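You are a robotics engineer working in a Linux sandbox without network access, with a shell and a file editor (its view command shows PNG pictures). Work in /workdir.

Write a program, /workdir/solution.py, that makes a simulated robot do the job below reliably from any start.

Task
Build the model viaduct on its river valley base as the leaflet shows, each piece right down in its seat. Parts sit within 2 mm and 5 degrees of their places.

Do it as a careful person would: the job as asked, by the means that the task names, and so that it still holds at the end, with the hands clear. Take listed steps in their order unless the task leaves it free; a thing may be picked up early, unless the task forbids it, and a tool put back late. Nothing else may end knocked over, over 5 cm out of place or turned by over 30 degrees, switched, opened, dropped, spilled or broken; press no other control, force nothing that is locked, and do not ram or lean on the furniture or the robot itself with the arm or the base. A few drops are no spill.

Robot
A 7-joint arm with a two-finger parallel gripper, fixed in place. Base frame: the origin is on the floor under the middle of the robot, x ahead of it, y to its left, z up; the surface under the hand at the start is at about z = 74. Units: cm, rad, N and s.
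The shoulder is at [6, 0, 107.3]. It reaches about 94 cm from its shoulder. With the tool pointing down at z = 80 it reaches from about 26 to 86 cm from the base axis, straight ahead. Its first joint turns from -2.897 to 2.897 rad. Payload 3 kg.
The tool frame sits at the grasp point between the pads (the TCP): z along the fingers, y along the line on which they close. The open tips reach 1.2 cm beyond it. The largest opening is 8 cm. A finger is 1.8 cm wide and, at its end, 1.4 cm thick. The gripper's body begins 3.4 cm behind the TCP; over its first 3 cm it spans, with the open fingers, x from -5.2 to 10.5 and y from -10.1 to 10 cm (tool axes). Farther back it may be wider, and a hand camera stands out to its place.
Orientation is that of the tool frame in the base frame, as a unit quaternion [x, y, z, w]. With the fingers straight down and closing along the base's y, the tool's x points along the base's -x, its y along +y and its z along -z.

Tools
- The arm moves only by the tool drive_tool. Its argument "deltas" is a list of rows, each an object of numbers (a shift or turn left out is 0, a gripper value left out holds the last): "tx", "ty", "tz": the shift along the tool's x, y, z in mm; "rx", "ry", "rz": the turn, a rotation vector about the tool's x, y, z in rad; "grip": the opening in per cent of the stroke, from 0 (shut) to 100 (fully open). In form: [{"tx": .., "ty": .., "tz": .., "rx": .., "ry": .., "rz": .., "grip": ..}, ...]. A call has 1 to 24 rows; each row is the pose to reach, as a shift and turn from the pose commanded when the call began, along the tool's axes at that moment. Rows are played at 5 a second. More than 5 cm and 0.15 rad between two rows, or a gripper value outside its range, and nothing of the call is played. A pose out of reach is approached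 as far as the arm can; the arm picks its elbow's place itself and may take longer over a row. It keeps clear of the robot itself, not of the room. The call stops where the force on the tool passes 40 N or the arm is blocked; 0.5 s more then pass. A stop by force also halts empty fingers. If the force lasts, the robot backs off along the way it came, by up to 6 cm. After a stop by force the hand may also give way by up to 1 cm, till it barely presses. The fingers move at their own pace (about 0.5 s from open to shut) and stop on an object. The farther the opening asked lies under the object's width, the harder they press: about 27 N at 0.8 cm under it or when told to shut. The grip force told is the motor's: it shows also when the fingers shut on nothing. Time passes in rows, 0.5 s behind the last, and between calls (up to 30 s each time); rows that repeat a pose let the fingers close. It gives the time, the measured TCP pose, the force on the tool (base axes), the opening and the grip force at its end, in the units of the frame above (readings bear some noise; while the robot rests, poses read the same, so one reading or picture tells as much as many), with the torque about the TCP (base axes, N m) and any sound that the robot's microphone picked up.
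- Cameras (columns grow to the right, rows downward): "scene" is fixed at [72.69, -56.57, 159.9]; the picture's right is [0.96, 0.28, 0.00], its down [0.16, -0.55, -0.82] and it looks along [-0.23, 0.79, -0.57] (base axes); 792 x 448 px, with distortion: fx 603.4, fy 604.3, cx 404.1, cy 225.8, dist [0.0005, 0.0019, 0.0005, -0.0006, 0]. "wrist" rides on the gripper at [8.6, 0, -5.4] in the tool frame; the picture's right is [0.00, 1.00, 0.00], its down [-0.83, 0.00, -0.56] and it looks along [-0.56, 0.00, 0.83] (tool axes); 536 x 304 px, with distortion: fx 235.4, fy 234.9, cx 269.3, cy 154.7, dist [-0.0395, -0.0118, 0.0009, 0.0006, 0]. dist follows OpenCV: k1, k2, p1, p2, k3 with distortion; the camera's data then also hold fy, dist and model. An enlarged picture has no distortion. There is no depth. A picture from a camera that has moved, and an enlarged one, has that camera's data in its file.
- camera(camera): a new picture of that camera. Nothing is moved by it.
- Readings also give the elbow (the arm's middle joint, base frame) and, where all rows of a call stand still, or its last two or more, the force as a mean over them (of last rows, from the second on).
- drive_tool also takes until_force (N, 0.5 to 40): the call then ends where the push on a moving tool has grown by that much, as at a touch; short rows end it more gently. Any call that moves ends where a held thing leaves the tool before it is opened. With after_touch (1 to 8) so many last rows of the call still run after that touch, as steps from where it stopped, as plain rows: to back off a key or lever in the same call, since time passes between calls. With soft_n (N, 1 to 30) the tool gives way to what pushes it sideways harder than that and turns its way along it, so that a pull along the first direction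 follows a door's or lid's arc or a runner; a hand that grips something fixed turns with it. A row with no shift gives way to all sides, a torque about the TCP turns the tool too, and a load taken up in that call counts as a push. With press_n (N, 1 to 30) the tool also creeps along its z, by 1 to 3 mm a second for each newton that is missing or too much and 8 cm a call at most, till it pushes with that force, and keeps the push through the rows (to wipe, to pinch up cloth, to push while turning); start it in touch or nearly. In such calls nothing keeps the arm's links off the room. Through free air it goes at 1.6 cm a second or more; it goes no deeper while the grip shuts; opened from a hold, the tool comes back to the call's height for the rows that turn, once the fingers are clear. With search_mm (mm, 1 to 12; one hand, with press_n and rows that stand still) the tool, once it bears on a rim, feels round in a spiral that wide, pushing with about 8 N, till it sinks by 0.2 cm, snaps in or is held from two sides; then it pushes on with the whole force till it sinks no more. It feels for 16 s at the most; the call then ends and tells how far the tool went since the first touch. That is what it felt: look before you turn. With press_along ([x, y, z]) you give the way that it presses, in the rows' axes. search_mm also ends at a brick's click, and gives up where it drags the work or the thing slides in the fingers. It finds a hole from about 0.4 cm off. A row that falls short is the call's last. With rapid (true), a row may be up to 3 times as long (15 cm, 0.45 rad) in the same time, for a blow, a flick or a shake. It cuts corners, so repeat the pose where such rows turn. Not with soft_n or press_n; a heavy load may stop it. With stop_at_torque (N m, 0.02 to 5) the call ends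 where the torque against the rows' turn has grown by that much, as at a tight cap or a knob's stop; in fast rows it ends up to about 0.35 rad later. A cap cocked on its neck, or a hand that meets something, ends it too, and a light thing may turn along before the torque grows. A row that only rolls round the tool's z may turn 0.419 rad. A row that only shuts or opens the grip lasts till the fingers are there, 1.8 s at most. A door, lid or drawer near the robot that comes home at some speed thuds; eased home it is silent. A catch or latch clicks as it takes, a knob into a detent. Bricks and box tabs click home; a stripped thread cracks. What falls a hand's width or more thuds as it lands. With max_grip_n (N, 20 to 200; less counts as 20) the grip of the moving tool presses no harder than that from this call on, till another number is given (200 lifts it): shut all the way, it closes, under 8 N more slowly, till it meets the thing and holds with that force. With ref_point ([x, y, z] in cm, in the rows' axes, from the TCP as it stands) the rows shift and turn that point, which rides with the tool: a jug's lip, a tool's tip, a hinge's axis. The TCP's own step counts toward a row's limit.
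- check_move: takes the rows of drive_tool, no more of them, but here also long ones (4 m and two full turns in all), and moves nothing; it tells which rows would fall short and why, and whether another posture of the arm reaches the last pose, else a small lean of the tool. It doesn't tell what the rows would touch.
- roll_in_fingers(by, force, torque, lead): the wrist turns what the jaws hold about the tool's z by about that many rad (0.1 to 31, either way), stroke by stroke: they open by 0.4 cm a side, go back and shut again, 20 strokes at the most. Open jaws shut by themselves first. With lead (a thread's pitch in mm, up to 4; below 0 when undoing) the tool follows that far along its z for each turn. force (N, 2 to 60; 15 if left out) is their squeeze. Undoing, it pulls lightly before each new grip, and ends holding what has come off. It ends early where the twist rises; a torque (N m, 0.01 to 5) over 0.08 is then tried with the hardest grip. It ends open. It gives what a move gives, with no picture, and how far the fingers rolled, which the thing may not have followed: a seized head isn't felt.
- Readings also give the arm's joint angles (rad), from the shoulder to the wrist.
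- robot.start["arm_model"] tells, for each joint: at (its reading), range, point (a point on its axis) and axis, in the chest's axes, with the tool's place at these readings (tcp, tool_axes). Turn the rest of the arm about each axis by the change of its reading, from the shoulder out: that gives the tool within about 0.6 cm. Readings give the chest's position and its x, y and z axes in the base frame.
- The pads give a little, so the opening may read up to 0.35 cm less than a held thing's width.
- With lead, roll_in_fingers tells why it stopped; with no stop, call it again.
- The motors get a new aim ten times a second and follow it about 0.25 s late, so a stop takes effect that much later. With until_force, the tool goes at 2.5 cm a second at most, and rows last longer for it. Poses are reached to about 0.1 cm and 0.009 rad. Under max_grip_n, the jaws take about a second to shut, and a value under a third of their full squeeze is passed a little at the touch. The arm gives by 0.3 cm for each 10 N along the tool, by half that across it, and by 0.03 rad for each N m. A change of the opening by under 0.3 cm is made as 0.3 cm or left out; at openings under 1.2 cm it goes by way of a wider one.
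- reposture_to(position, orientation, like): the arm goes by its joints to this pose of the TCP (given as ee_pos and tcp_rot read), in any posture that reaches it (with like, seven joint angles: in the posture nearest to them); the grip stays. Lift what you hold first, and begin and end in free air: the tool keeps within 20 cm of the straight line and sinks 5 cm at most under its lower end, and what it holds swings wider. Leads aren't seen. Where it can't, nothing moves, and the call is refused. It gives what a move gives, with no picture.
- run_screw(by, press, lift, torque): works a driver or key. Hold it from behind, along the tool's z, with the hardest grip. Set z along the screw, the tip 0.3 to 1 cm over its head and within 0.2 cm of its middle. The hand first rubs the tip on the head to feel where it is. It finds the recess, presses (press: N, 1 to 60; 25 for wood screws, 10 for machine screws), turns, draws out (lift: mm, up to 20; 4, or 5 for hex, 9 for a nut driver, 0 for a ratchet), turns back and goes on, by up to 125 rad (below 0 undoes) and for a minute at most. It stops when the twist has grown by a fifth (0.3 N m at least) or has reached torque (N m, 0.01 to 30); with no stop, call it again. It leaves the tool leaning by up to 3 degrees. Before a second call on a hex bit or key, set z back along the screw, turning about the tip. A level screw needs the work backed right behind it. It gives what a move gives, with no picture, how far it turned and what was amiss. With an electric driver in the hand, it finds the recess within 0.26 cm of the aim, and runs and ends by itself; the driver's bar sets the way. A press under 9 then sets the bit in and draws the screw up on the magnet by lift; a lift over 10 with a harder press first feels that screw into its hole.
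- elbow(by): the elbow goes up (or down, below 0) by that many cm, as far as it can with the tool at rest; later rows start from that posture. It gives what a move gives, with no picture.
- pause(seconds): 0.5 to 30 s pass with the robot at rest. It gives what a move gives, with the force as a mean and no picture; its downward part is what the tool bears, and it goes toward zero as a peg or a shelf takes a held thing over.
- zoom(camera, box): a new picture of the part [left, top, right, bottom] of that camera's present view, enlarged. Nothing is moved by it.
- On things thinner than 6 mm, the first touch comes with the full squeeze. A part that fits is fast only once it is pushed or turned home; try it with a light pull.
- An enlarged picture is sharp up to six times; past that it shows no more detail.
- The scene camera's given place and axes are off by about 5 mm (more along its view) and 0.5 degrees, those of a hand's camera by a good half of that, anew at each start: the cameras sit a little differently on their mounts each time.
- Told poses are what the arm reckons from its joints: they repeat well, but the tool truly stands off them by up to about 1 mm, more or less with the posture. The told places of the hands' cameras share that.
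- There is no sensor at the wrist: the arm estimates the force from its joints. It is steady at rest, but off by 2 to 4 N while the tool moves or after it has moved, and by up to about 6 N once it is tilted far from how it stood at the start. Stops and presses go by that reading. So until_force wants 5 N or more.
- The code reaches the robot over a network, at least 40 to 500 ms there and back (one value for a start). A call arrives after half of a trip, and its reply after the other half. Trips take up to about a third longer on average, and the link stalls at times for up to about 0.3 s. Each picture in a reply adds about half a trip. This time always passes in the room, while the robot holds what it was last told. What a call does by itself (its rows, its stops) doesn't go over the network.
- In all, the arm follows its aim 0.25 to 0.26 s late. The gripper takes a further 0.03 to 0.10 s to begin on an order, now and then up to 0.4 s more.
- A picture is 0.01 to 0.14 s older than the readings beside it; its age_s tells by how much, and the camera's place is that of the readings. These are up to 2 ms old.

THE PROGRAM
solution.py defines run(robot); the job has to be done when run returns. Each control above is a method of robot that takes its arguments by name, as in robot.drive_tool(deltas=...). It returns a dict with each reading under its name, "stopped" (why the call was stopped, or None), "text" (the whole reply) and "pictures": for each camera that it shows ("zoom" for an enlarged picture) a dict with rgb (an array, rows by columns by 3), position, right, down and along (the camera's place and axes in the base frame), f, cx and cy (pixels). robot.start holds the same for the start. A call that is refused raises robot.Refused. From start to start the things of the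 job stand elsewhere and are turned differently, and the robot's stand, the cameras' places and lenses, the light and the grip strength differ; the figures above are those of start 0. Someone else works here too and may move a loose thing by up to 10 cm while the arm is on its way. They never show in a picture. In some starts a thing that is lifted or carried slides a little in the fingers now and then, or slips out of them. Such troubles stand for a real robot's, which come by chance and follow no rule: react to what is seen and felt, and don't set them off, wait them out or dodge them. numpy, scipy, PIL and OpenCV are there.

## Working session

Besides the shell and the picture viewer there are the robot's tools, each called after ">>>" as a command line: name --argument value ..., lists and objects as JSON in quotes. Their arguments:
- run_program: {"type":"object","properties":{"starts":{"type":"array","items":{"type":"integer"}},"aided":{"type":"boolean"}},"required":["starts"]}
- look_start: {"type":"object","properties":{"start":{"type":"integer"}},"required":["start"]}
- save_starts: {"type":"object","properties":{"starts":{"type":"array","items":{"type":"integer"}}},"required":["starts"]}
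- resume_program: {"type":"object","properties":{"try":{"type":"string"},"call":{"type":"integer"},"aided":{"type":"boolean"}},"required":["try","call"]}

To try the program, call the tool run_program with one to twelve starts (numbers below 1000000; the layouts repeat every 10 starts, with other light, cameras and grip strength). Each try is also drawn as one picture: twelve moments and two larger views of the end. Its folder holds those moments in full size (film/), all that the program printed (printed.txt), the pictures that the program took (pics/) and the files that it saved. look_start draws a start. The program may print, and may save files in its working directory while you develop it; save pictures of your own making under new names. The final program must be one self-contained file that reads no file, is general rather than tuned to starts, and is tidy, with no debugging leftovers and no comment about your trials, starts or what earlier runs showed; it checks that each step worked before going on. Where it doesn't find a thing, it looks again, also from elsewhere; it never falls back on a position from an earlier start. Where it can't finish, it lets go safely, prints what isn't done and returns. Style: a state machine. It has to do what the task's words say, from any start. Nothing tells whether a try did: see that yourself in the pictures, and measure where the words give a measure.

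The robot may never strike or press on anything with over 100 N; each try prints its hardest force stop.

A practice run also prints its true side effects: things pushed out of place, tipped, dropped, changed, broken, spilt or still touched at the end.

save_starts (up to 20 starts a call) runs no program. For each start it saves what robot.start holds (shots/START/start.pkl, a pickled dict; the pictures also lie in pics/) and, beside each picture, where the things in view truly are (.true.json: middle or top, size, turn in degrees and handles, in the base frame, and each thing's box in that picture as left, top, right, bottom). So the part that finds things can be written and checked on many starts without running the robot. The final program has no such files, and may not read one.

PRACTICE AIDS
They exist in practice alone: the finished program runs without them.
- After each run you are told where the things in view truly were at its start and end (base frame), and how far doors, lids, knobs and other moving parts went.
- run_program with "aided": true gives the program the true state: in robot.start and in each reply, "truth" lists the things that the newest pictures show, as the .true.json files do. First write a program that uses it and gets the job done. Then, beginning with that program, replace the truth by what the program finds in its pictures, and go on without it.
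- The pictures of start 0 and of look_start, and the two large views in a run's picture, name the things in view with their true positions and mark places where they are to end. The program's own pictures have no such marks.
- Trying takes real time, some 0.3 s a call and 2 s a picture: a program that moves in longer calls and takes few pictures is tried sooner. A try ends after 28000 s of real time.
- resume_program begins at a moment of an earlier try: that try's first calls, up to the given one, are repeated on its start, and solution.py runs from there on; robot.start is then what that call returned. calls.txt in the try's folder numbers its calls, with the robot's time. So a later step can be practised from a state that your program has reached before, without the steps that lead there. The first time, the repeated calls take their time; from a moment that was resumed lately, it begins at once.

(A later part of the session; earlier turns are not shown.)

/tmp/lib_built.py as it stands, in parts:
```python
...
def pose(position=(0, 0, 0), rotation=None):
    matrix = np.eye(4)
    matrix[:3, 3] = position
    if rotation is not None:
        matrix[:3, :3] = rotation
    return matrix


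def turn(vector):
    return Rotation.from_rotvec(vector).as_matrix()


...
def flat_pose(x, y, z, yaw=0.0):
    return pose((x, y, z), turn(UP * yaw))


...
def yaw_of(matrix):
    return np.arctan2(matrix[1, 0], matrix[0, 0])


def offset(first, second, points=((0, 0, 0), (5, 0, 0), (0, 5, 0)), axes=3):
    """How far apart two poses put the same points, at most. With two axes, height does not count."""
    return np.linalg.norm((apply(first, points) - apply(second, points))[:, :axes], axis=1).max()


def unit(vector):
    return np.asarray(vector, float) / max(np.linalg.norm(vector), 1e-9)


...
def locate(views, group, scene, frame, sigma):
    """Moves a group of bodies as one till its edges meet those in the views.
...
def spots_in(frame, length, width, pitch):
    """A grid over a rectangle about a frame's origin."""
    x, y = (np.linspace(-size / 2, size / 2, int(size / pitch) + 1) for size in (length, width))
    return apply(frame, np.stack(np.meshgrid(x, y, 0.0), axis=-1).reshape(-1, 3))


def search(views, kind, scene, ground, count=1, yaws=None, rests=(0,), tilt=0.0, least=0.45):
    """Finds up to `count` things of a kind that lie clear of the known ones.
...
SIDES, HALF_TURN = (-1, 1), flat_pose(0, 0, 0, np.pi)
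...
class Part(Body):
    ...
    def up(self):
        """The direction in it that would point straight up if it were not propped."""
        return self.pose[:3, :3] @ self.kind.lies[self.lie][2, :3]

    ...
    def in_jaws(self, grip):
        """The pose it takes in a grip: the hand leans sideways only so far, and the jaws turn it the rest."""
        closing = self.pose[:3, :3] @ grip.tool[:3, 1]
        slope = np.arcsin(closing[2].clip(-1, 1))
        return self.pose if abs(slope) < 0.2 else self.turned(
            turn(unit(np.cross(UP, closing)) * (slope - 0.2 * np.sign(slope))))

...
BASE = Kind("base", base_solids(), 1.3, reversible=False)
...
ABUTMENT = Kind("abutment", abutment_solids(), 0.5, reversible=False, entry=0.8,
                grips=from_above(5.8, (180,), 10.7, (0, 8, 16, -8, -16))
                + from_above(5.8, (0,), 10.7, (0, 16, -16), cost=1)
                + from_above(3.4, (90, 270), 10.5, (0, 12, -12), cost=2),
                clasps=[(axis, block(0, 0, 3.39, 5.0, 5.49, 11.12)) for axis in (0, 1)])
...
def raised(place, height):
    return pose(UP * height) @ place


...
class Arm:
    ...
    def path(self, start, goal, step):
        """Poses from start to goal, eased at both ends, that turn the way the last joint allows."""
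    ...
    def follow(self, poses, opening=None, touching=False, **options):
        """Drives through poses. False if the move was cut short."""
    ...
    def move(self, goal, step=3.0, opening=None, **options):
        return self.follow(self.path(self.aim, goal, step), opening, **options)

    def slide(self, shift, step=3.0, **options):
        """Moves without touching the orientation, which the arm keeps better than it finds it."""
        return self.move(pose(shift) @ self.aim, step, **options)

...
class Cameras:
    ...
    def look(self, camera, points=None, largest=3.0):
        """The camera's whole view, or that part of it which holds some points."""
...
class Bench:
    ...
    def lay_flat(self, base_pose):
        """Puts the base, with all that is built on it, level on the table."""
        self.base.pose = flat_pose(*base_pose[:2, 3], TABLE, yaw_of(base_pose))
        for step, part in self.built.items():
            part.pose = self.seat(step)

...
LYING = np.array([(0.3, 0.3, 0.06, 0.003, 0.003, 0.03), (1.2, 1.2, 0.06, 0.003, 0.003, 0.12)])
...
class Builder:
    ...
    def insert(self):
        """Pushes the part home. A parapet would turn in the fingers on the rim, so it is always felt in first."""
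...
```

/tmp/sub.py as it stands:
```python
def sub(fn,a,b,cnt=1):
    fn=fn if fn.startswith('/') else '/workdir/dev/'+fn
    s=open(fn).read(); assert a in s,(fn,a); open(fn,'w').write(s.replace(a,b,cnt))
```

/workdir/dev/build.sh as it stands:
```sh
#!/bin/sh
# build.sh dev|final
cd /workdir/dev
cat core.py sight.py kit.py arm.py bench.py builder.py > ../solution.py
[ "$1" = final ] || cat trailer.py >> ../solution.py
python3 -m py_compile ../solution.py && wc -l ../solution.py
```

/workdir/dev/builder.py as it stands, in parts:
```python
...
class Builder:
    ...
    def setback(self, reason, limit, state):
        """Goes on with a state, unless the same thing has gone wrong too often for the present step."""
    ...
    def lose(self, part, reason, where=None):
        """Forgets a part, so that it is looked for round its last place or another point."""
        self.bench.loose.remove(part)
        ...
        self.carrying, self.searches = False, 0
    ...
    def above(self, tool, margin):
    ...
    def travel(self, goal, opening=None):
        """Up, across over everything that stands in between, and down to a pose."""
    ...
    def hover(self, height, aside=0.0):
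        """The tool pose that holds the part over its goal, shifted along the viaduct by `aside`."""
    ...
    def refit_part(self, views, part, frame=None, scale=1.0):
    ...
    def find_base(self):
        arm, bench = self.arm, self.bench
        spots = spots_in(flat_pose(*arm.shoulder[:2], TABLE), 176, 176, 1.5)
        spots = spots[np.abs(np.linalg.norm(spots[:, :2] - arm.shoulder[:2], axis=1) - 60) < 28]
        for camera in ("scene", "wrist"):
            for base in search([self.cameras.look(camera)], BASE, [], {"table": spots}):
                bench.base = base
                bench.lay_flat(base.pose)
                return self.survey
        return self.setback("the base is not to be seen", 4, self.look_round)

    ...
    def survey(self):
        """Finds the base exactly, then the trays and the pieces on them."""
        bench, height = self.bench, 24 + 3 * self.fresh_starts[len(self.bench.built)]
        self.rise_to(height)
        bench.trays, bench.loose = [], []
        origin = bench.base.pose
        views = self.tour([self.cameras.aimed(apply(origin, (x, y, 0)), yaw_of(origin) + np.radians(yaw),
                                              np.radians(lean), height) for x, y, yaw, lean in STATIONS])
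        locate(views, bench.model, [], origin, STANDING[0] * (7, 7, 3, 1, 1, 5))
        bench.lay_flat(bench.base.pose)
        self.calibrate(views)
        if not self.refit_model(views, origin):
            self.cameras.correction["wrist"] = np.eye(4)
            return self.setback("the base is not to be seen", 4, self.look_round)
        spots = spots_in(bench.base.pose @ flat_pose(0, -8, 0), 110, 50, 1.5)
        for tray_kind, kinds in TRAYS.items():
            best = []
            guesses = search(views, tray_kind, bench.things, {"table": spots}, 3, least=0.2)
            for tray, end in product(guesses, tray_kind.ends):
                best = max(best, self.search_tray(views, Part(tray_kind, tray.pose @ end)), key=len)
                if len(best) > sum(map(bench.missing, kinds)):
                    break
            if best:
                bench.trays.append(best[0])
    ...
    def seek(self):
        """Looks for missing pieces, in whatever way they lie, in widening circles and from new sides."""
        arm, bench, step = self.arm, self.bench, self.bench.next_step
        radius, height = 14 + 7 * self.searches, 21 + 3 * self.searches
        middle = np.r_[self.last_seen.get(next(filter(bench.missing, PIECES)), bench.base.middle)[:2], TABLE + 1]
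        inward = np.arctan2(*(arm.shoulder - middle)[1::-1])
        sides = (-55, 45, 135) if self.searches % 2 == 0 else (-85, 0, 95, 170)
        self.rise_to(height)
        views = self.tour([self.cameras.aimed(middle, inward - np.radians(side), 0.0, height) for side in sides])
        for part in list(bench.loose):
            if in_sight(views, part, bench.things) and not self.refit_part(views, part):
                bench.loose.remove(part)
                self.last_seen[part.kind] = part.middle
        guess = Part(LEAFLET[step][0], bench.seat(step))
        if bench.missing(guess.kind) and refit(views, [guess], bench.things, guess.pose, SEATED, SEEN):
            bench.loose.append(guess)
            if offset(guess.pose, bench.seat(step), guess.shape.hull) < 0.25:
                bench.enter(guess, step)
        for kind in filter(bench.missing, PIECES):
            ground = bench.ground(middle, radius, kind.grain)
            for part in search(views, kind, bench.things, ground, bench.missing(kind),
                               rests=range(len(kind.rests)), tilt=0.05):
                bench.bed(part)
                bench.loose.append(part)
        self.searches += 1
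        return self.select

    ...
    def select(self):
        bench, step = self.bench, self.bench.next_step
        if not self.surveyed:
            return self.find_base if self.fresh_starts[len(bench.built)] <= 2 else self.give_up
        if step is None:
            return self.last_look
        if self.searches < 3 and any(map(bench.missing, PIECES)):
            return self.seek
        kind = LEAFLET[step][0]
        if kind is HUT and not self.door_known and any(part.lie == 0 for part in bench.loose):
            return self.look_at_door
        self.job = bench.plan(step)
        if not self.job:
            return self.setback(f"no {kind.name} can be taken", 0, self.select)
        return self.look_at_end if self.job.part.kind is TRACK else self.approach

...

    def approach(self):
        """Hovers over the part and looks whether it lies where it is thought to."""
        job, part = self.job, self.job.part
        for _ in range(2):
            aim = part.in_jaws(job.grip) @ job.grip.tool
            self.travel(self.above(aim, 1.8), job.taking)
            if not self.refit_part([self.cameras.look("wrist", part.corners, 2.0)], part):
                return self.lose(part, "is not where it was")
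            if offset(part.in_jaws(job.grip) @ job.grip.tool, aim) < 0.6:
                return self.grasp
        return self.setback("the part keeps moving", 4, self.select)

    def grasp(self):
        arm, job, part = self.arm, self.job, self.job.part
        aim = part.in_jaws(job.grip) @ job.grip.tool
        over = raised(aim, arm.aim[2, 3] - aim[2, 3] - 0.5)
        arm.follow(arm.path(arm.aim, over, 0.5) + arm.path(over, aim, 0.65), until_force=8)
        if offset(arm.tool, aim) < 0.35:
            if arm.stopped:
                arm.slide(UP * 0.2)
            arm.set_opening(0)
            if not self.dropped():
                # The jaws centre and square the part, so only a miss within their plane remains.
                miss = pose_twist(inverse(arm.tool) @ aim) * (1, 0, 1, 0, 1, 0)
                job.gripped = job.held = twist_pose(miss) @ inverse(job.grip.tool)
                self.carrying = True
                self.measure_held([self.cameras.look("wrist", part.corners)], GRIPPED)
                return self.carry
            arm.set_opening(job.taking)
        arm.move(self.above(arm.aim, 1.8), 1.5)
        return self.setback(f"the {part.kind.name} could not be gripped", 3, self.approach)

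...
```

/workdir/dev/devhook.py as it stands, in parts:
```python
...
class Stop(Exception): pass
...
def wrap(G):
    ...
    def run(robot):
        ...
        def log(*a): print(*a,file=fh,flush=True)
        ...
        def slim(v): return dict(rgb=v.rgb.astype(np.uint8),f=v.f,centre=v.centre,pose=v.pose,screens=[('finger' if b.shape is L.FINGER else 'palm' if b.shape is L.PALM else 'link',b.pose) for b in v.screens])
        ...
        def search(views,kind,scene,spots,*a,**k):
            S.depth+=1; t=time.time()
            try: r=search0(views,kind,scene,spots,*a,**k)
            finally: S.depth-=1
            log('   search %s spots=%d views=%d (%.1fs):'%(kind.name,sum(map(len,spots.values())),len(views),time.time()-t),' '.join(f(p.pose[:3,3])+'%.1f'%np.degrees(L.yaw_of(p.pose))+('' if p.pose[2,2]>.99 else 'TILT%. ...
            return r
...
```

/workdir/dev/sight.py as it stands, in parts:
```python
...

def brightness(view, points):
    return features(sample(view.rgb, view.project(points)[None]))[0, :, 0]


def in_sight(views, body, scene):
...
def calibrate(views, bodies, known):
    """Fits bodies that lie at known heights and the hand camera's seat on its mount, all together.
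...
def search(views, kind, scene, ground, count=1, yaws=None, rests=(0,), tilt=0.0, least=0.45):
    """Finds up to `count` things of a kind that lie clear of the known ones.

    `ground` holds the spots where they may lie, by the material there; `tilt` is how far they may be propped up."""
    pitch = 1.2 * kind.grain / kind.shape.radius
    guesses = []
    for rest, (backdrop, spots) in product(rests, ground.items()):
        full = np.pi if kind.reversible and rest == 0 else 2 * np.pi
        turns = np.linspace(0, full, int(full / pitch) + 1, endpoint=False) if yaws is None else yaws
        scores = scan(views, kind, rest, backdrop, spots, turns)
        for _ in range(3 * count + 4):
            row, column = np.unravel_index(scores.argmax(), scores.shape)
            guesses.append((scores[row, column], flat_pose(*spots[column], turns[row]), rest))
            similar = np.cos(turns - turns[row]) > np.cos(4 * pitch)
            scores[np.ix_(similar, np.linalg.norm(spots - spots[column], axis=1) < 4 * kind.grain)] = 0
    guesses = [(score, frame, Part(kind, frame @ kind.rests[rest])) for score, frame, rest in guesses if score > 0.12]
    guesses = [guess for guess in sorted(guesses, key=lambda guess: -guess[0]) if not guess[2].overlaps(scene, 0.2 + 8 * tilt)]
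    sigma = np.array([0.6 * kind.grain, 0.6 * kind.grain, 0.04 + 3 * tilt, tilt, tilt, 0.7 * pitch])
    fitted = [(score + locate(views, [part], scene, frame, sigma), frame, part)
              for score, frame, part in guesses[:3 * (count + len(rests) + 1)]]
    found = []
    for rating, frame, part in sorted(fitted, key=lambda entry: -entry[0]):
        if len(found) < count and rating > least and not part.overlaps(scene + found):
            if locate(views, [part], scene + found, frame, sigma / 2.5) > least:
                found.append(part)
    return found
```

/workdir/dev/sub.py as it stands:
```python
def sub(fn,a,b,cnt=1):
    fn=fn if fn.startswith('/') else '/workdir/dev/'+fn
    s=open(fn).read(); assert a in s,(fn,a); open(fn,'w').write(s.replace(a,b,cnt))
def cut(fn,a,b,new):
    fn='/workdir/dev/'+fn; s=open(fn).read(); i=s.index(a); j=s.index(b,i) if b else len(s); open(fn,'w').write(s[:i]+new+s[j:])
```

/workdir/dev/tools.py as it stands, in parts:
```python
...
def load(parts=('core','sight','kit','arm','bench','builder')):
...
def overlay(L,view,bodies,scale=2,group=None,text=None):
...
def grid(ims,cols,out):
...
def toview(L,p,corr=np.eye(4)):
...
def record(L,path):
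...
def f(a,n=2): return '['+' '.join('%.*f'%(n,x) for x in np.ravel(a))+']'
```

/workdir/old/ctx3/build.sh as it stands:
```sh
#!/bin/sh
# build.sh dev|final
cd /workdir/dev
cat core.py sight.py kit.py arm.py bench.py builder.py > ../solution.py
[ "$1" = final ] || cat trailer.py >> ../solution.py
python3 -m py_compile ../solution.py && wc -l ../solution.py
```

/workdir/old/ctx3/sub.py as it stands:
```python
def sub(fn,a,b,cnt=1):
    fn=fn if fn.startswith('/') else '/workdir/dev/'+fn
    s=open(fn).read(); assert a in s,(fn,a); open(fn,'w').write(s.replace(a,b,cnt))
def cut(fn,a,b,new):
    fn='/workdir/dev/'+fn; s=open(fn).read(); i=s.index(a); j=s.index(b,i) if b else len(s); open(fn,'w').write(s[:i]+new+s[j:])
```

View /tmp/m.png

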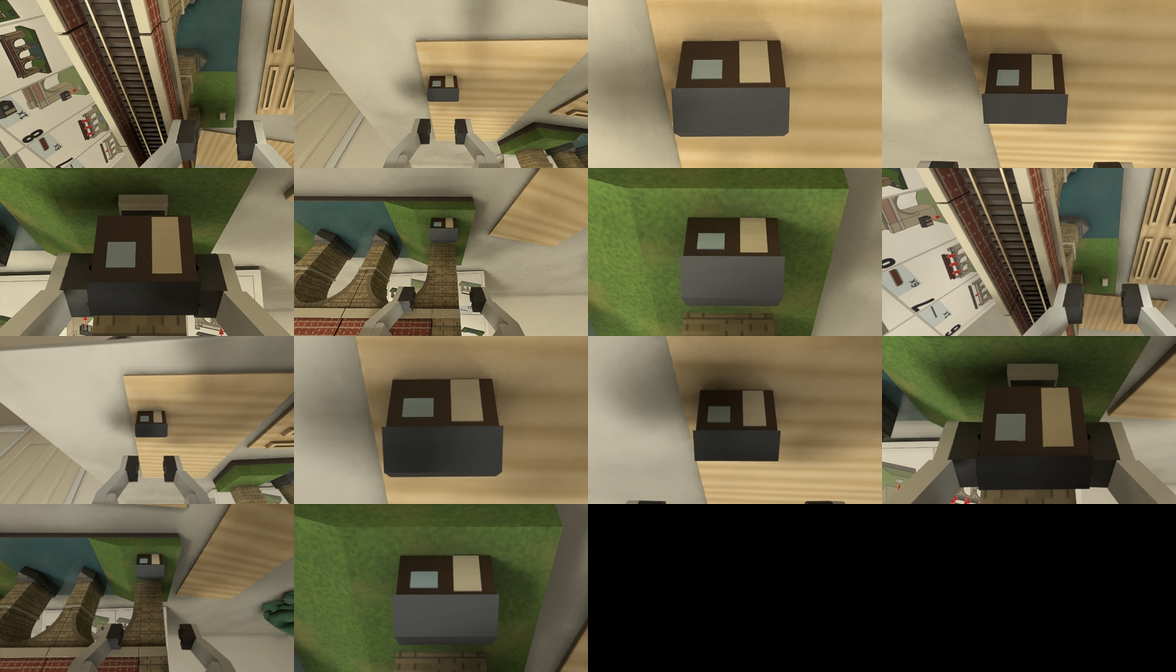

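```bash
cd /workdir; cat > /tmp/a.py <<'E'
import sys,glob,re,pickle; sys.path.insert(0,'/workdir/dev')
import tools, numpy as np, cv2
from tools import f
L=tools.load()
for d in sorted(glob.glob('shots/*'),key=lambda s:int(s.split('/')[1])):
    st=pickle.load(open(d+'/start.pkl','rb'))
    v=tools.toview(L,st['pictures']['scene'])
    spots=L.spots_in(L.flat_pose(6,0,74),176,176,1.5); spots=spots[np.abs(np.linalg.norm(spots[:,:2]-(6,0),axis=1)-60)<28]
    r=L.search([v],L.BASE,[],{'table':spots})
    if not r: print(d,'none'); continue
    p=r[0]; p0=p.pose.copy(); qs=[]
    for e in (np.eye(4),L.HALF_TURN):
        p.pose=p0@e
        L.locate([v],[p],[],p.pose.copy(),L.LYING[0])
        qs.append(L.locate([v],[p],[],p.pose.copy(),L.LYING[0]/2))
    print(d,f(p0[:2,3]),'%.0f'%np.degrees(L.yaw_of(p0)),f(qs))
E
python3 /tmp/a.py
```

```text
shots/0 [44.89 57.73] -51 [0.79 0.72]
shots/1 [44.90 58.32] -50 [0.80 0.72]
shots/2 [44.42 59.73] -41 [0.83 0.76]
shots/3 [44.94 57.72] -48 [0.84 0.70]
shots/4 [44.50 60.29] -50 [0.63 0.53]
shots/5 [45.78 56.62] -39 [0.57 0.50]
shots/6 [44.69 59.12] -41 [0.84 0.81]
shots/7 [46.33 57.84] -40 [0.63 0.55]
shots/8 [44.99 58.30] -43 [0.81 0.74]
shots/9 [42.21 59.08] -44 [0.78 0.72]
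shots/20 [45.39 58.67] -52 [0.78 0.70]
shots/21 [44.16 58.94] -49 [0.75 0.69]
shots/22 [46.29 59.58] -42 [0.51 0.45]
shots/23 [43.39 59.02] -48 [0.80 0.75]
shots/24 [46.42 59.54] -50 [0.74 0.68]
shots/25 [45.04 57.47] -40 [0.65 0.57]
shots/26 [44.33 57.01] -41 [0.70 0.62]
shots/27 [45.41 58.49] -40 [0.79 0.73]
shots/28 [44.48 58.98] -43 [0.79 0.77]
shots/29 [43.04 58.18] -44 [0.82 0.74]
```

```bash
cd /workdir; cat > /tmp/p.py <<'E'
import sys; sys.path.insert(0,'/workdir/dev')
from sub import sub,cut
sub('sight.py','''def brightness(''','''def turn_to_fit(views, part, scene, margin=0.0):
    """Turns a thing end for end if the views show it better that way round. True if it was turned."""
    fits = []
    for place in (part.pose, part.pose @ HALF_TURN):
        part.pose = place
        for spread in (0.3, 0.15):
            quality = locate(views, [part], scene, pose(part.middle), spread * np.array([1, 1, 0.2, 0.01, 0.01, 0.1]))
        fits.append((quality, part.pose))
    turned = fits[1][0] > fits[0][0] + margin
    part.pose = fits[turned][1]
    return turned


def brightness(''')
sub('sight.py','''                found.append(part)
''','''                if not kind.reversible:
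                    turn_to_fit(views, part, scene + found)
                found.append(part)
''')
sub('builder.py','''            for base in search([self.cameras.look(camera)], BASE, [], {"table": spots}):
                bench.base = base
                bench.lay_flat(base.pose)
''','''            for base in search([self.cameras.look(camera)], BASE, [], {"table": spots}, least=0.35):
                reverse = bench.built and base.pose[:3, 0] @ bench.base.pose[:3, 0] < 0
                bench.base = base
                bench.lay_flat(base.pose @ HALF_TURN if reverse else base.pose)
''')
sub('builder.py','''        bench.lay_flat(bench.base.pose)
        self.calibrate(views)
''','''        if not bench.built and turn_to_fit(views, bench.base, [], 0.04):
            return self.setback("the base's front is in doubt", 2, self.survey)
        bench.lay_flat(bench.base.pose)
        self.calibrate(views)
''')
sub('builder.py','''            return self.find_base if self.fresh_starts[len(bench.built)] <= 2 else self.give_up''','''            if self.fresh_starts[len(bench.built)] > 2:
                return self.give_up
            return self.survey if bench.base else self.find_base''')
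sub('builder.py','''            if in_sight(views, part, bench.things) and not self.refit_part(views, part):
''','''            near = np.linalg.norm((part.middle - middle)[:2]) < radius
            if near and in_sight(views, part, bench.things) and not self.refit_part(views, part):
''')
cut('builder.py','''    def approach(self):''','''    def grasp(self):''','''    def approach(self):
        """Hovers over the part and looks whether it lies where, and which way round, it is thought to."""
        job, part = self.job, self.job.part
        aim = part.in_jaws(job.grip) @ job.grip.tool
        self.travel(self.above(aim, 1.8), job.taking)
        views = [self.cameras.look("wrist", part.corners, 2.0)]
        if not self.refit_part(views, part):
            return self.lose(part, "is not where it was")
        if part.kind is ABUTMENT:
            turn_to_fit(views, part, self.bench.things, 0.05)
        if offset(part.in_jaws(job.grip) @ job.grip.tool, aim) > 0.6:
            return self.setback("the part keeps moving", 5, self.select)
        return self.grasp

''')
E
python3 /tmp/p.py; sh dev/build.sh dev; cat > /tmp/a.py <<'E'
import sys,glob,re,pickle; sys.path.insert(0,'/workdir/dev')
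import tools, numpy as np, cv2
from tools import f
L=tools.load()
for run in sorted(glob.glob('runs/0[12]*'))[-12:]:
    c=sorted(glob.glob(run+'/dbg/*_cal.pkl'))
    if len(c)<2: continue
    views,scene,group,r=tools.record(L,c[0])
    p=scene[0]; p0=p.pose.copy(); qs=[]
    for e in (np.eye(4),L.HALF_TURN):
        p.pose=p0@e
        L.locate(views,[p],[],p.pose.copy(),L.LYING[0])
        qs.append(L.locate(views,[p],[],p.pose.copy(),L.LYING[0]/2))
    print(run,f(qs))
E
python3 /tmp/a.py
```

```text
1816 ../solution.py
runs/017_start29 [0.48 0.44]
runs/018_start27 [0.48 0.45]
runs/018_start5 [0.49 0.45]
runs/019_start30 [0.68 0.61]
runs/019_start31 [0.58 0.53]
runs/019_start32 [0.70 0.65]
runs/019_start33 [0.60 0.55]
runs/019_start34 [0.63 0.58]
runs/019_start36 [0.39 0.36]
runs/021_start44 [0.50 0.46]
runs/021_start46 [0.55 0.51]
```

```bash
cd /workdir; sed -i 's/tools.record(L,c\[0\])/tools.record(L,c[1])/' /tmp/a.py; python3 /tmp/a.py
```

```text
runs/017_start29 [0.82 0.77]
runs/018_start27 [0.81 0.75]
runs/018_start5 [0.79 0.72]
runs/019_start30 [0.85 0.78]
runs/019_start31 [0.87 0.81]
runs/019_start32 [0.82 0.75]
runs/019_start33 [0.84 0.77]
runs/019_start34 [0.86 0.78]
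runs/019_start36 [0.84 0.76]
runs/021_start44 [0.85 0.78]
runs/021_start46 [0.81 0.74]
```

```bash
cd /workdir; cat > /tmp/p.py <<'E'
import sys; sys.path.insert(0,'/workdir/dev')
from sub import sub,cut
sub('builder.py','''        if not bench.built and turn_to_fit(views, bench.base, [], 0.04):
            return self.setback("the base's front is in doubt", 2, self.survey)
''','')
sub('builder.py','''        spots = spots_in(bench.base.pose @ flat_pose(0, -8, 0), 110, 50, 1.5)
''','''        if not bench.built and turn_to_fit(views, Part(BASE, bench.base.pose), [], 0.02):
            bench.lay_flat(bench.base.pose @ HALF_TURN)
            return self.setback("the base's front is in doubt", 2, self.survey)
        spots = spots_in(bench.base.pose @ flat_pose(0, -8, 0), 110, 50, 1.5)
''')
E
python3 /tmp/p.py; cat > dev/hk_drop.py <<'E'
"""dev-only: lets a carried part fall on purpose, to practise the recovery"""
import numpy as np
from tools import f
done=set()
def before(L,b,state,S,log,cfg):
    if state.__name__=='select' and cfg.get('log_loose',1):
        log('   LOOSE',' '.join('%s%s lie%d up%.0f'%(p.kind.name[:5],f(p.middle,1),p.lie,np.degrees(np.arccos(min(1,p.up[2])))) for p in b.bench.loose if p.lie or p.stopovers or p.up[2]<.9997))
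    if state.__name__!='carry' or b.job.step is None: return
    d=cfg['drops'].get(str(b.job.step))
    if not d or b.job.step in done: return
    done.add(b.job.step); arm=b.arm
    rise,ahead,tilt=d
    arm.slide(L.UP*1.5,0.7)
    way=L.unit((b.hover(0)-arm.aim)[:3,3]*(1,1,0))
    goal=L.pose(L.UP*(rise-1.5)+way*ahead)@arm.aim@L.pose(rotation=L.turn((np.radians(tilt),0,0)))
    arm.move(goal,2.0)
    log('   DROP at',f(arm.tool[:3,3]))
    arm.follow([L.raised(arm.aim,1.0),L.raised(arm.aim,2.0)],b.job.grip.width+1.0)
    return b.slipped_out
E
sh dev/build.sh dev; ls runs/021_start46/snap | tr '\n' ' '; sed -n '222,228p' runs/021_start46/calls.txt | cut -c1-150
```

```text
1817 ../solution.py
0015_select.pkl 0022_align.pkl 0032_select.pkl 0039_align.pkl 0049_select.pkl 0056_align.pkl 0066_select.pkl 0073_align.pkl 0083_select.pkl 0090_align.pkl 0100_select.pkl 0117_select.pkl 0127_align.pkl 0137_select.pkl 0144_align.pkl 0155_select.pkl 0163_align.pkl 0177_select.pkl 0185_align.pkl 0199_select.pkl 0208_align.pkl 0225_select.pkl 0233_align.pkl 0244_select.pkl 0252_align.pkl 0266_select.pkl 0274_align.pkl 0289_select.pkl 0296_align.pkl 0310_select.pkl 0318_align.pkl 0332_select.pkl 0340_align.pkl 0355_select.pkl 0359_select.pkl 0366_align.pkl 0376_select.pkl 222 454.2 s zoom
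223 458.3 s drive_tool
224 458.6 s zoom
225 459.1 s zoom
226 466.1 s drive_tool
227 467.3 s drive_tool
228 467.7 s zoom
```

```bash
cd /workdir; cat > /tmp/p.py <<'E'
import sys; sys.path.insert(0,'/workdir/dev')
from sub import sub,cut
sub('devhook.py','''            log('   search %s''','''            if 'rests' in k:
                S.n+=1; log('   S%03d'%S.n)
                open('dbg/%03d_search.pkl'%S.n,'wb').write(zlib.compress(pickle.dumps(dict(views=[slim(v) for v in views],scene=[(b.kind.name,b.pose.copy(),b in r) for b in list(scene)+r],ground=spots,kind=kind.name)),1))
                tools.grid([tools.overlay(L,v,list(scene)+r,1,r,'S%d %s'%(S.n,kind.name)) for v in views],2,'dbg/%03d_search.jpg'%S.n)
            log('   search %s''')
E
python3 /tmp/p.py; echo '{"overlay":0,"record":1,"joints":1,"max_setbacks":8,"resume":"/workdir/runs/021_start46/snap/0225_select.pkl","hook":"hk_drop","drops":{"10":[5,0,0],"11":[8,2,0],"12":[3,0,0],"13":[10,3,0],"14":[6,1,0]}}' > dev/cfg.json
```

```text
(no output)
```

>>> resume_program --try "021_start46" --call 225

```text
start 46: the program ran to its end; ended at 922 s after 216 calls; force stops 0; side effects: via parapet4 is still touched; picture: runs/022_start46/film.png
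truly, at the start (base frame, cm): river valley base middle [44.6, 59.4, 76.2], turned -41.0 degrees; pier footing middle [49.9, 24.9, 76.1], turned -47.0 degrees; viaduct pier middle [58.8, 30.4, 77.6], turned -47.0 degrees; viaduct abutment middle [65.6, 37.8, 81.9], turned -47.0 degrees; pier footing middle [54.1, 20.3, 76.1], turned -47.0 degrees; viaduct pier middle [64.3, 24.5, 77.6], turned -47.0 degrees; viaduct abutment middle [71.9, 31.1, 81.9], turned -47.0 degrees; viaduct arch middle [6.7, 72.3, 77.9], turned -50.0 degrees; viaduct arch middle [14.6, 79.0, 77.9], turned -50.0 degrees; viaduct arch middle [22.6, 85.8, 77.9], turned -50.0 degrees; ballasted track middle [29.0, 43.1, 75.2], turned -45.0 degrees; brick parapet middle [22.8, 56.7, 76.0], turned -45.0 degrees; brick parapet middle [32.7, 46.8, 76.0], turned -45.0 degrees; brick parapet middle [42.6, 36.9, 76.0], turned -45.0 degrees; brick parapet middle [25.3, 59.3, 76.0], turned -45.0 degrees; brick parapet middle [35.2, 49.4, 76.0], turned -45.0 degrees
truly, at the end (base frame, cm): river valley base middle [44.6, 59.5, 76.2], turned -41.0 degrees; pier footing middle [41.9, 64.6, 76.9], turned -41.0 degrees; viaduct pier middle [41.9, 64.6, 80.6], turned -41.0 degrees; viaduct abutment middle [32.9, 72.4, 84.9], turned 139.0 degrees; pier footing middle [50.0, 57.4, 76.9], turned -41.0 degrees; viaduct pier middle [50.0, 57.4, 80.6], turned -42.0 degrees; viaduct abutment middle [58.9, 49.6, 84.9], turned -41.0 degrees; viaduct arch middle [37.8, 68.2, 86.4], turned -41.0 degrees; viaduct arch middle [45.9, 61.0, 86.4], turned -42.0 degrees; viaduct arch middle [54.0, 53.9, 86.4], turned 139.0 degrees; ballasted track middle [45.9, 61.0, 90.3], turned -41.0 degrees; brick parapet middle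 [39.3, 69.9, 90.5], turned -41.0 degrees; brick parapet middle [55.6, 55.6, 90.5], turned 139.0 degrees; brick parapet middle [42.6, 36.9, 76.0], turned -45.0 degrees; brick parapet middle [28.8, 60.4, 74.3], turned -45.0 degrees; brick parapet middle [47.1, 63.0, 94.9], turned -41.0 degrees
built 12 calls 441 clock 922 real 972 10:the parapet slipped out; 11:the parapet slipped out; 12:the parapet slipped out; 12:the parapet is not where it was; 12:the parapet does not go down into its seat; 12:the parapet does not go down into its seat; 12:the parapet does not go down into its seat; 12:the parapet does not go down into its seat; 12:the parapet does not go down into its seat
```

```bash
cd /workdir; python3 dev/lg.py 022_start46 225 400 | grep -v "   L[0-9]* \(base\|parapet q=0.[6-9]\)" | sed 's/-0\.0\([] ]\)/0\1/g; s/ F\[[^]]*\]//' | cut -c1-150 | head -170
```

```text
SELECT b10 t0
   LOOSE
APPROACH b10 t0 parapet step 10 at [22.66 56.82 75.16] lean 0 open [2.4 2.4]
   #226 n=24  -> [22.60 56.78 84.10] yaw-44.9 lean0.3 gap2.38/0
   #227 n=2  -> [22.64 56.80 80.29] yaw-44.8 lean0.1 gap2.38/0
   L001 parapet q=0.51 d=[0.09 0.02 0.01] r=[0 0 0]
   L002 parapet q=0.52 d=[0.00 -0.00 0.00] r=[0 0 0.0]
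   L003 parapet q=0.52 d=[0.09 0.02 0.01] r=[0 0 0]
   L004 parapet q=0.47 d=[0.00 -0.00 0.00] r=[0 0 0.0]
GRASP b10 t466
   #229 n=6 uf8 -> [22.72 56.78 77.87] yaw-44.9 lean0.1 gap2.38/0
   #230 n=2  -> [22.71 56.78 77.87] yaw-44.9 lean0.1 gap0.54/28
CARRY b10 t471
   #232 n=3  -> [22.76 56.77 79.40] yaw-44.9 lean0.1 gap0.54/29
   #233 n=3  -> [22.69 56.71 82.86] yaw-44.9 lean0.1 gap0.54/29
   DROP at [22.69 56.71 82.86]
   #234 n=2  -> [22.71 56.73 84.89] yaw-44.9 lean0.1 gap1.62/0
!! SETBACK the parapet slipped out
SEEK b10 t476
   #235 n=5  -> [22.80 56.78 94.95] yaw-44.9 lean0.1 gap1.62/0
   #236 n=2  -> [22.82 56.78 94.96] yaw-44.9 lean0.1 gap7.96/0
   #237 n=5  -> [28.53 49.48 96.01] yaw-51.4 lean0.2 gap7.96/0
   #239 n=20  -> [14.59 52.23 96.02] yaw-151.4 lean0.0 gap7.96/0
   #241 n=24  -> [16.29 58.24 96.01] yaw-23.5 lean0.2 gap7.96/0
   #242 n=24  -> [18.22 64.67 96.01] yaw114.7 lean0.1 gap7.96/0
   #243 n=2  -> [18.29 64.87 96.02] yaw118.6 lean0.1 gap7.96/0
   L007 parapet q=0.02 d=[-0.00 0.03 0.09] r=[-0.1 0 0]
   L008 parapet q=0.04 d=[-0.01 -0.41 -0.93] r=[0.7 -1.3 1.0]
   S009
   search parapet spots=6917 views=3 (13.9s): [22.68 56.72 75.40]134.9
SELECT b10 t500
   LOOSE
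APPROACH b10 t500 parapet step 10 at [22.68 56.72 75.40] lean 0 open [2.4 2.4]
   #245 n=24  -> [22.01 58.05 95.95] yaw-19.0 lean0.5 gap2.45/0
   #246 n=13  -> [22.65 56.79 80.44] yaw-45.1 lean0.8 gap2.45/0
GRASP b10 t524
   #248 n=6 uf8 -> [22.83 56.72 78.09] yaw-45.0 lean0.7 gap2.45/0
   #249 n=2  -> [22.82 56.72 78.11] yaw-45.0 lean0.7 gap0.54/29
CARRY b10 t528
   #251 n=3  -> [22.83 56.74 79.60] yaw-45.0 lean0.7 gap0.54/29
   #252 n=17  -> [39.33 69.97 96.57] yaw-41.5 lean0.2 gap0.54/29
ALIGN b10 t535
   #255 n=10 uf7 -> [39.52 69.78 93.62] yaw-41.5 lean0.2 gap0.54/29
   L020 parapet q=0.46 d=[-0.00 0.00 0.02] r=[-0.1 -0.1 0.1]
   L021 parapet q=0.48 d=[-0.00 -0.00 0.00] r=[0 0 0.0]
   L022 parapet q=0.47 d=[-0.00 0.01 0.02] r=[-0.1 -0.1 0.2]
   L023 parapet q=0.48 d=[-0.00 -0.00 0.00] r=[0 0 0.0]
   L024 parapet q=0.45 d=[-0.01 0.00 -0.00] r=[-0.1 -0.6 0.2]
   L025 parapet q=0.47 d=[-0.00 0.00 -0.00] r=[0 0 0.0]
   L026 parapet q=0.41 d=[-0.12 0.01 0.25] r=[0.0 0.0 0.1]
   L027 parapet q=0.42 d=[-0.00 0.00 -0.00] r=[0.0 0.0 0.0]
INSERT b10 t539
   #258 n=5 uf10 -> [39.30 69.89 92.74] yaw-41.5 lean0.2 gap0.54/29
   #259 n=7 uf14.0 -> [39.36 69.94 92.57] yaw-41.5 lean0.1 gap0.54/29 STOP row 7: F changed by as much as was asked
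RELEASE b10 t546
   #260 n=2  -> [39.27 69.84 92.51] yaw-41.5 lean0.1 gap2.45/0
   #261 n=6  -> [36.65 66.87 94.95] yaw-41.5 lean0.2 gap2.45/0
VERIFY b10 t550
   L029 parapet q=0.55 d=[-0.06 0.02 0.08] r=[0.1 -0.3 -0.4]
   L030 parapet q=0.47 d=[0.00 0.00 0.00] r=[0.0 0.0 0]
   L031 parapet q=0.42 d=[-0.05 0.02 0.08] r=[0.1 -0.4 -0.5]
   L032 parapet q=0.46 d=[0.00 0.00 0.00] r=[0 0.0 0]
SELECT b11 t550
   LOOSE
APPROACH b11 t550 parapet step 11 at [25.28 59.30 75.16] lean 0 open [2.4 2.4]
   #264 n=8  -> [25.17 59.32 90.58] yaw-45.0 lean0.1 gap2.45/0
GRASP b11 t554
   #266 n=24 uf8 -> [25.25 59.33 78.87] yaw-45.0 lean0.1 gap2.45/0
   #267 n=3 uf8 -> [25.26 59.36 77.87] yaw-45.0 lean0.1 gap2.45/0
   #268 n=2  -> [25.26 59.36 77.88] yaw-45.0 lean0.1 gap0.54/29
CARRY b11 t563
   #270 n=3  -> [25.27 59.28 79.33] yaw-45.0 lean0.1 gap0.54/29
   #271 n=5  -> [27.25 59.00 85.85] yaw-45.0 lean0.1 gap0.54/29
   DROP at [27.25 59.00 85.85]
   #272 n=2  -> [27.26 59.03 87.88] yaw-45.0 lean0.1 gap1.62/0
!! SETBACK the parapet slipped out
SEEK b11 t568
   #273 n=4  -> [27.24 59.02 94.97] yaw-45.0 lean0.1 gap1.62/0
   #274 n=2  -> [27.23 59.03 94.95] yaw-45.0 lean0.1 gap7.99/0
   #275 n=5  -> [32.66 51.44 96.00] yaw-54.8 lean0.1 gap7.99/0
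   #277 n=20  -> [18.91 55.15 96.05] yaw-154.8 lean0.1 gap7.99/0
   #279 n=24  -> [21.03 60.97 96.04] yaw-27.2 lean0.3 gap7.99/0
   #280 n=24  -> [23.28 67.25 96.01] yaw111.1 lean0.3 gap7.99/0
   #281 n=2  -> [23.32 67.35 95.98] yaw114.9 lean0.2 gap7.99/0
   L037 parapet q=0.00 d=[-0.00 0.00 0.00] r=[0.0 0.0 0]
   L038 parapet q=0.00 d=[-0.00 0.00 0.00] r=[0.0 0.0 0]
   S039
   search parapet spots=6917 views=3 (16.3s): [29.35 61.06 74.28]-44.7TILT90
SELECT b11 t592
   LOOSE parap[28.8 60.5 74.3] lie2 up0
APPROACH b11 t592 parapet step 11 at [32.66 46.84 75.19] lean 0 open [2.4 2.4]
   #283 n=24  -> [31.41 49.60 95.99] yaw-23.3 lean0.1 gap2.34/0
   #284 n=12  -> [32.63 46.82 80.39] yaw-45.1 lean0.0 gap2.34/0
GRASP b11 t619
   #286 n=6 uf8 -> [32.71 46.87 77.96] yaw-45.1 lean0.0 gap2.34/0
   #287 n=2  -> [32.71 46.87 77.95] yaw-45.1 lean0.0 gap0.58/29
   L042 parapet q=0.59 d=[0.11 0.00 0.03] r=[0 0 0.0]
   L043 parapet q=0.59 d=[0.00 -0.00 -0.00] r=[0.0 0.0 0.0]
   L044 parapet q=0.59 d=[0.12 0.00 0.02] r=[0 0.0 0.0]
   L045 parapet q=0.59 d=[0.00 -0.00 -0.00] r=[0.0 0.0 0.0]
CARRY b11 t624
   #289 n=3  -> [32.70 46.86 79.49] yaw-45.1 lean0.0 gap0.58/29
   #290 n=24  -> [43.61 51.09 98.03] yaw-129.4 lean0.4 gap0.58/29
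   #291 n=17  -> [55.50 55.67 96.51] yaw139.1 lean0.0 gap0.58/29
ALIGN b11 t636
   L047 parapet q=0.57 d=[-0.00 0.00 0.01] r=[-0.1 0.0 0]
   L048 parapet q=0.57 d=[-0.00 0.00 0.00] r=[0 0.0 0]
   L049 parapet q=0.57 d=[-0.00 0.00 0.01] r=[-0.1 0.0 0]
   L050 parapet q=0.57 d=[-0.00 0.00 -0.00] r=[0 0.0 0]
   L051 parapet q=0.57 d=[-0.00 0.00 0.01] r=[-0.1 0.0 0]
   L052 parapet q=0.57 d=[-0.00 0.00 0.00] r=[0 0.0 0]
   L053 parapet q=0.57 d=[-0.01 0.00 0.02] r=[-0.1 0 0]
   L054 parapet q=0.57 d=[-0.00 0.00 0.00] r=[0 0 0]
   #294 n=9 uf7 -> [55.37 55.88 93.68] yaw139.1 lean0.1 gap0.58/29
   L059 parapet q=0.52 d=[-0.00 -0.01 -0.01] r=[0 0 0.3]
   L060 parapet q=0.51 d=[-0.00 -0.00 -0.00] r=[0 0 0.0]
   L061 parapet q=0.52 d=[-0.00 -0.01 -0.01] r=[0 0 0.3]
   L062 parapet q=0.51 d=[-0.00 -0.00 -0.00] r=[0 0 0.0]
   L063 parapet q=0.51 d=[-0.01 -0.00 -0.00] r=[0 0 0.3]
   L064 parapet q=0.51 d=[-0.00 0.00 -0.00] r=[0 0 0.0]
   L065 parapet q=0.53 d=[-0.06 0.00 0.11] r=[0 0.2 0.2]
   L066 parapet q=0.53 d=[-0.00 -0.00 0.00] r=[0 0 0.0]
INSERT b11 t641
   #297 n=6 uf10 -> [55.56 55.68 92.89] yaw139.1 lean0.1 gap0.58/29
   #298 n=2 uf10 -> [55.51 55.71 92.89] yaw139.1 lean0.2 gap0.58/29
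   #299 n=2 uf10 -> [55.48 55.76 92.91] yaw139.1 lean0.1 gap0.58/29
   #300 n=2 uf10 -> [55.40 55.77 92.90] yaw139.1 lean0.2 gap0.58/29
   #301 n=6 uf10 -> [55.54 55.64 92.73] yaw139.1 lean0.1 gap0.58/29
   #302 n=7 uf14.0 -> [55.58 55.72 92.38] yaw139.1 lean0.4 gap0.58/29
RELEASE b11 t654
   #303 n=2  -> [55.56 55.70 92.39] yaw139.0 lean0.4 gap2.38/0
   #304 n=6  -> [52.87 52.70 94.54] yaw139.1 lean0.3 gap2.38/0
VERIFY b11 t658
   L069 parapet q=0.44 d=[0.01 0.02 0.08] r=[0.0 0.2 0.2]
   L070 parapet q=0.50 d=[0.00 -0.00 0.01] r=[0.0 0.1 0.0]
   L071 parapet q=0.39 d=[-0.04 -0.02 0.16] r=[0.2 0.9 0.5]
   L072 parapet q=0.53 d=[0.00 -0.00 0.00] r=[0.0 0.1 0.0]
SELECT b12 t658
   LOOSE parap[28.8 60.5 74.3] lie2 up0
APPROACH b12 t658 parapet step 12 at [35.19 49.42 75.18] lean 0 open [2.4 2.4]
   #307 n=24  -> [38.92 50.15 95.33] yaw-81.9 lean0.3 gap2.38/0
   #308 n=15  -> [35.09 49.43 80.27] yaw-45.4 lean0.1 gap2.38/0
   L073 parapet q=0.52 d=[0.00 -0.03 0.02] r=[0 0.0 0.1]
   L074 parapet q=0.55 d=[-0.00 -0.00 0.00] r=[0 0.0 0.0]
   L075 parapet q=0.56 d=[0.00 -0.03 0.02] r=[0 0.0 0.1]
   L076 parapet q=0.54 d=[0.00 -0.00 0.00] r=[0 0.0 0.0]
GRASP b12 t670
   #310 n=6 uf8 -> [35.11 49.45 77.87] yaw-44.9 lean0.1 gap2.38/0
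   #311 n=2  -> [35.12 49.45 77.88] yaw-44.9 lean0.1 gap0.54/29
CARRY b12 t674
   #313 n=3  -> [35.13 49.38 79.35] yaw-44.9 lean0.1 gap0.54/29
   #314 n=1  -> [35.16 49.33 80.84] yaw-44.9 lean0.1 gap0.54/29
   DROP at [35.16 49.33 80.84]
   #315 n=2  -> [35.15 49.36 82.82] yaw-44.9 lean0.1 gap1.62/0
!! SETBACK the parapet slipped out
SEEK b12 t678
   #316 n=6  -> [35.19 49.34 95.00] yaw-45.0 lean0.1 gap1.62/0
   #317 n=2  -> [35.17 49.35 94.98] yaw-44.9 lean0.1 gap7.99/0
   #318 n=6  -> [39.01 40.95 96.03] yaw-65.5 lean0.1 gap7.99/0
   #320 n=20  -> [26.18 47.07 96.05] yaw-165.7 lean0.0 gap7.99/0
   #322 n=24  -> [29.32 52.37 95.98] yaw-37.6 lean0.1 gap7.99/0
   #323 n=24  -> [32.78 58.18 96.08] yaw100.6 lean0.2 gap7.99/0
   #324 n=2  -> [32.82 58.28 95.97] yaw104.2 lean0.2 gap7.99/0
   L081 parapet q=0.06 d=[0.00 -0.02 -0.02] r=[0.0 0.1 -0.1]
   L082 parapet q=0.26 d=[-0.00 -0.64 -0.74] r=[1.8 0.1 0.1]
   L083 parapet q=0.28 d=[-0.00 -0.00 -0.00] r=[0.0 0.0 0]
   S084
   search parapet spots=6917 views=3 (13.7s): [41.11 38.23 75.61]135.4
SELECT b12 t703
   LOOSE parap[28.8 60.4 74.3] lie2 up0
```

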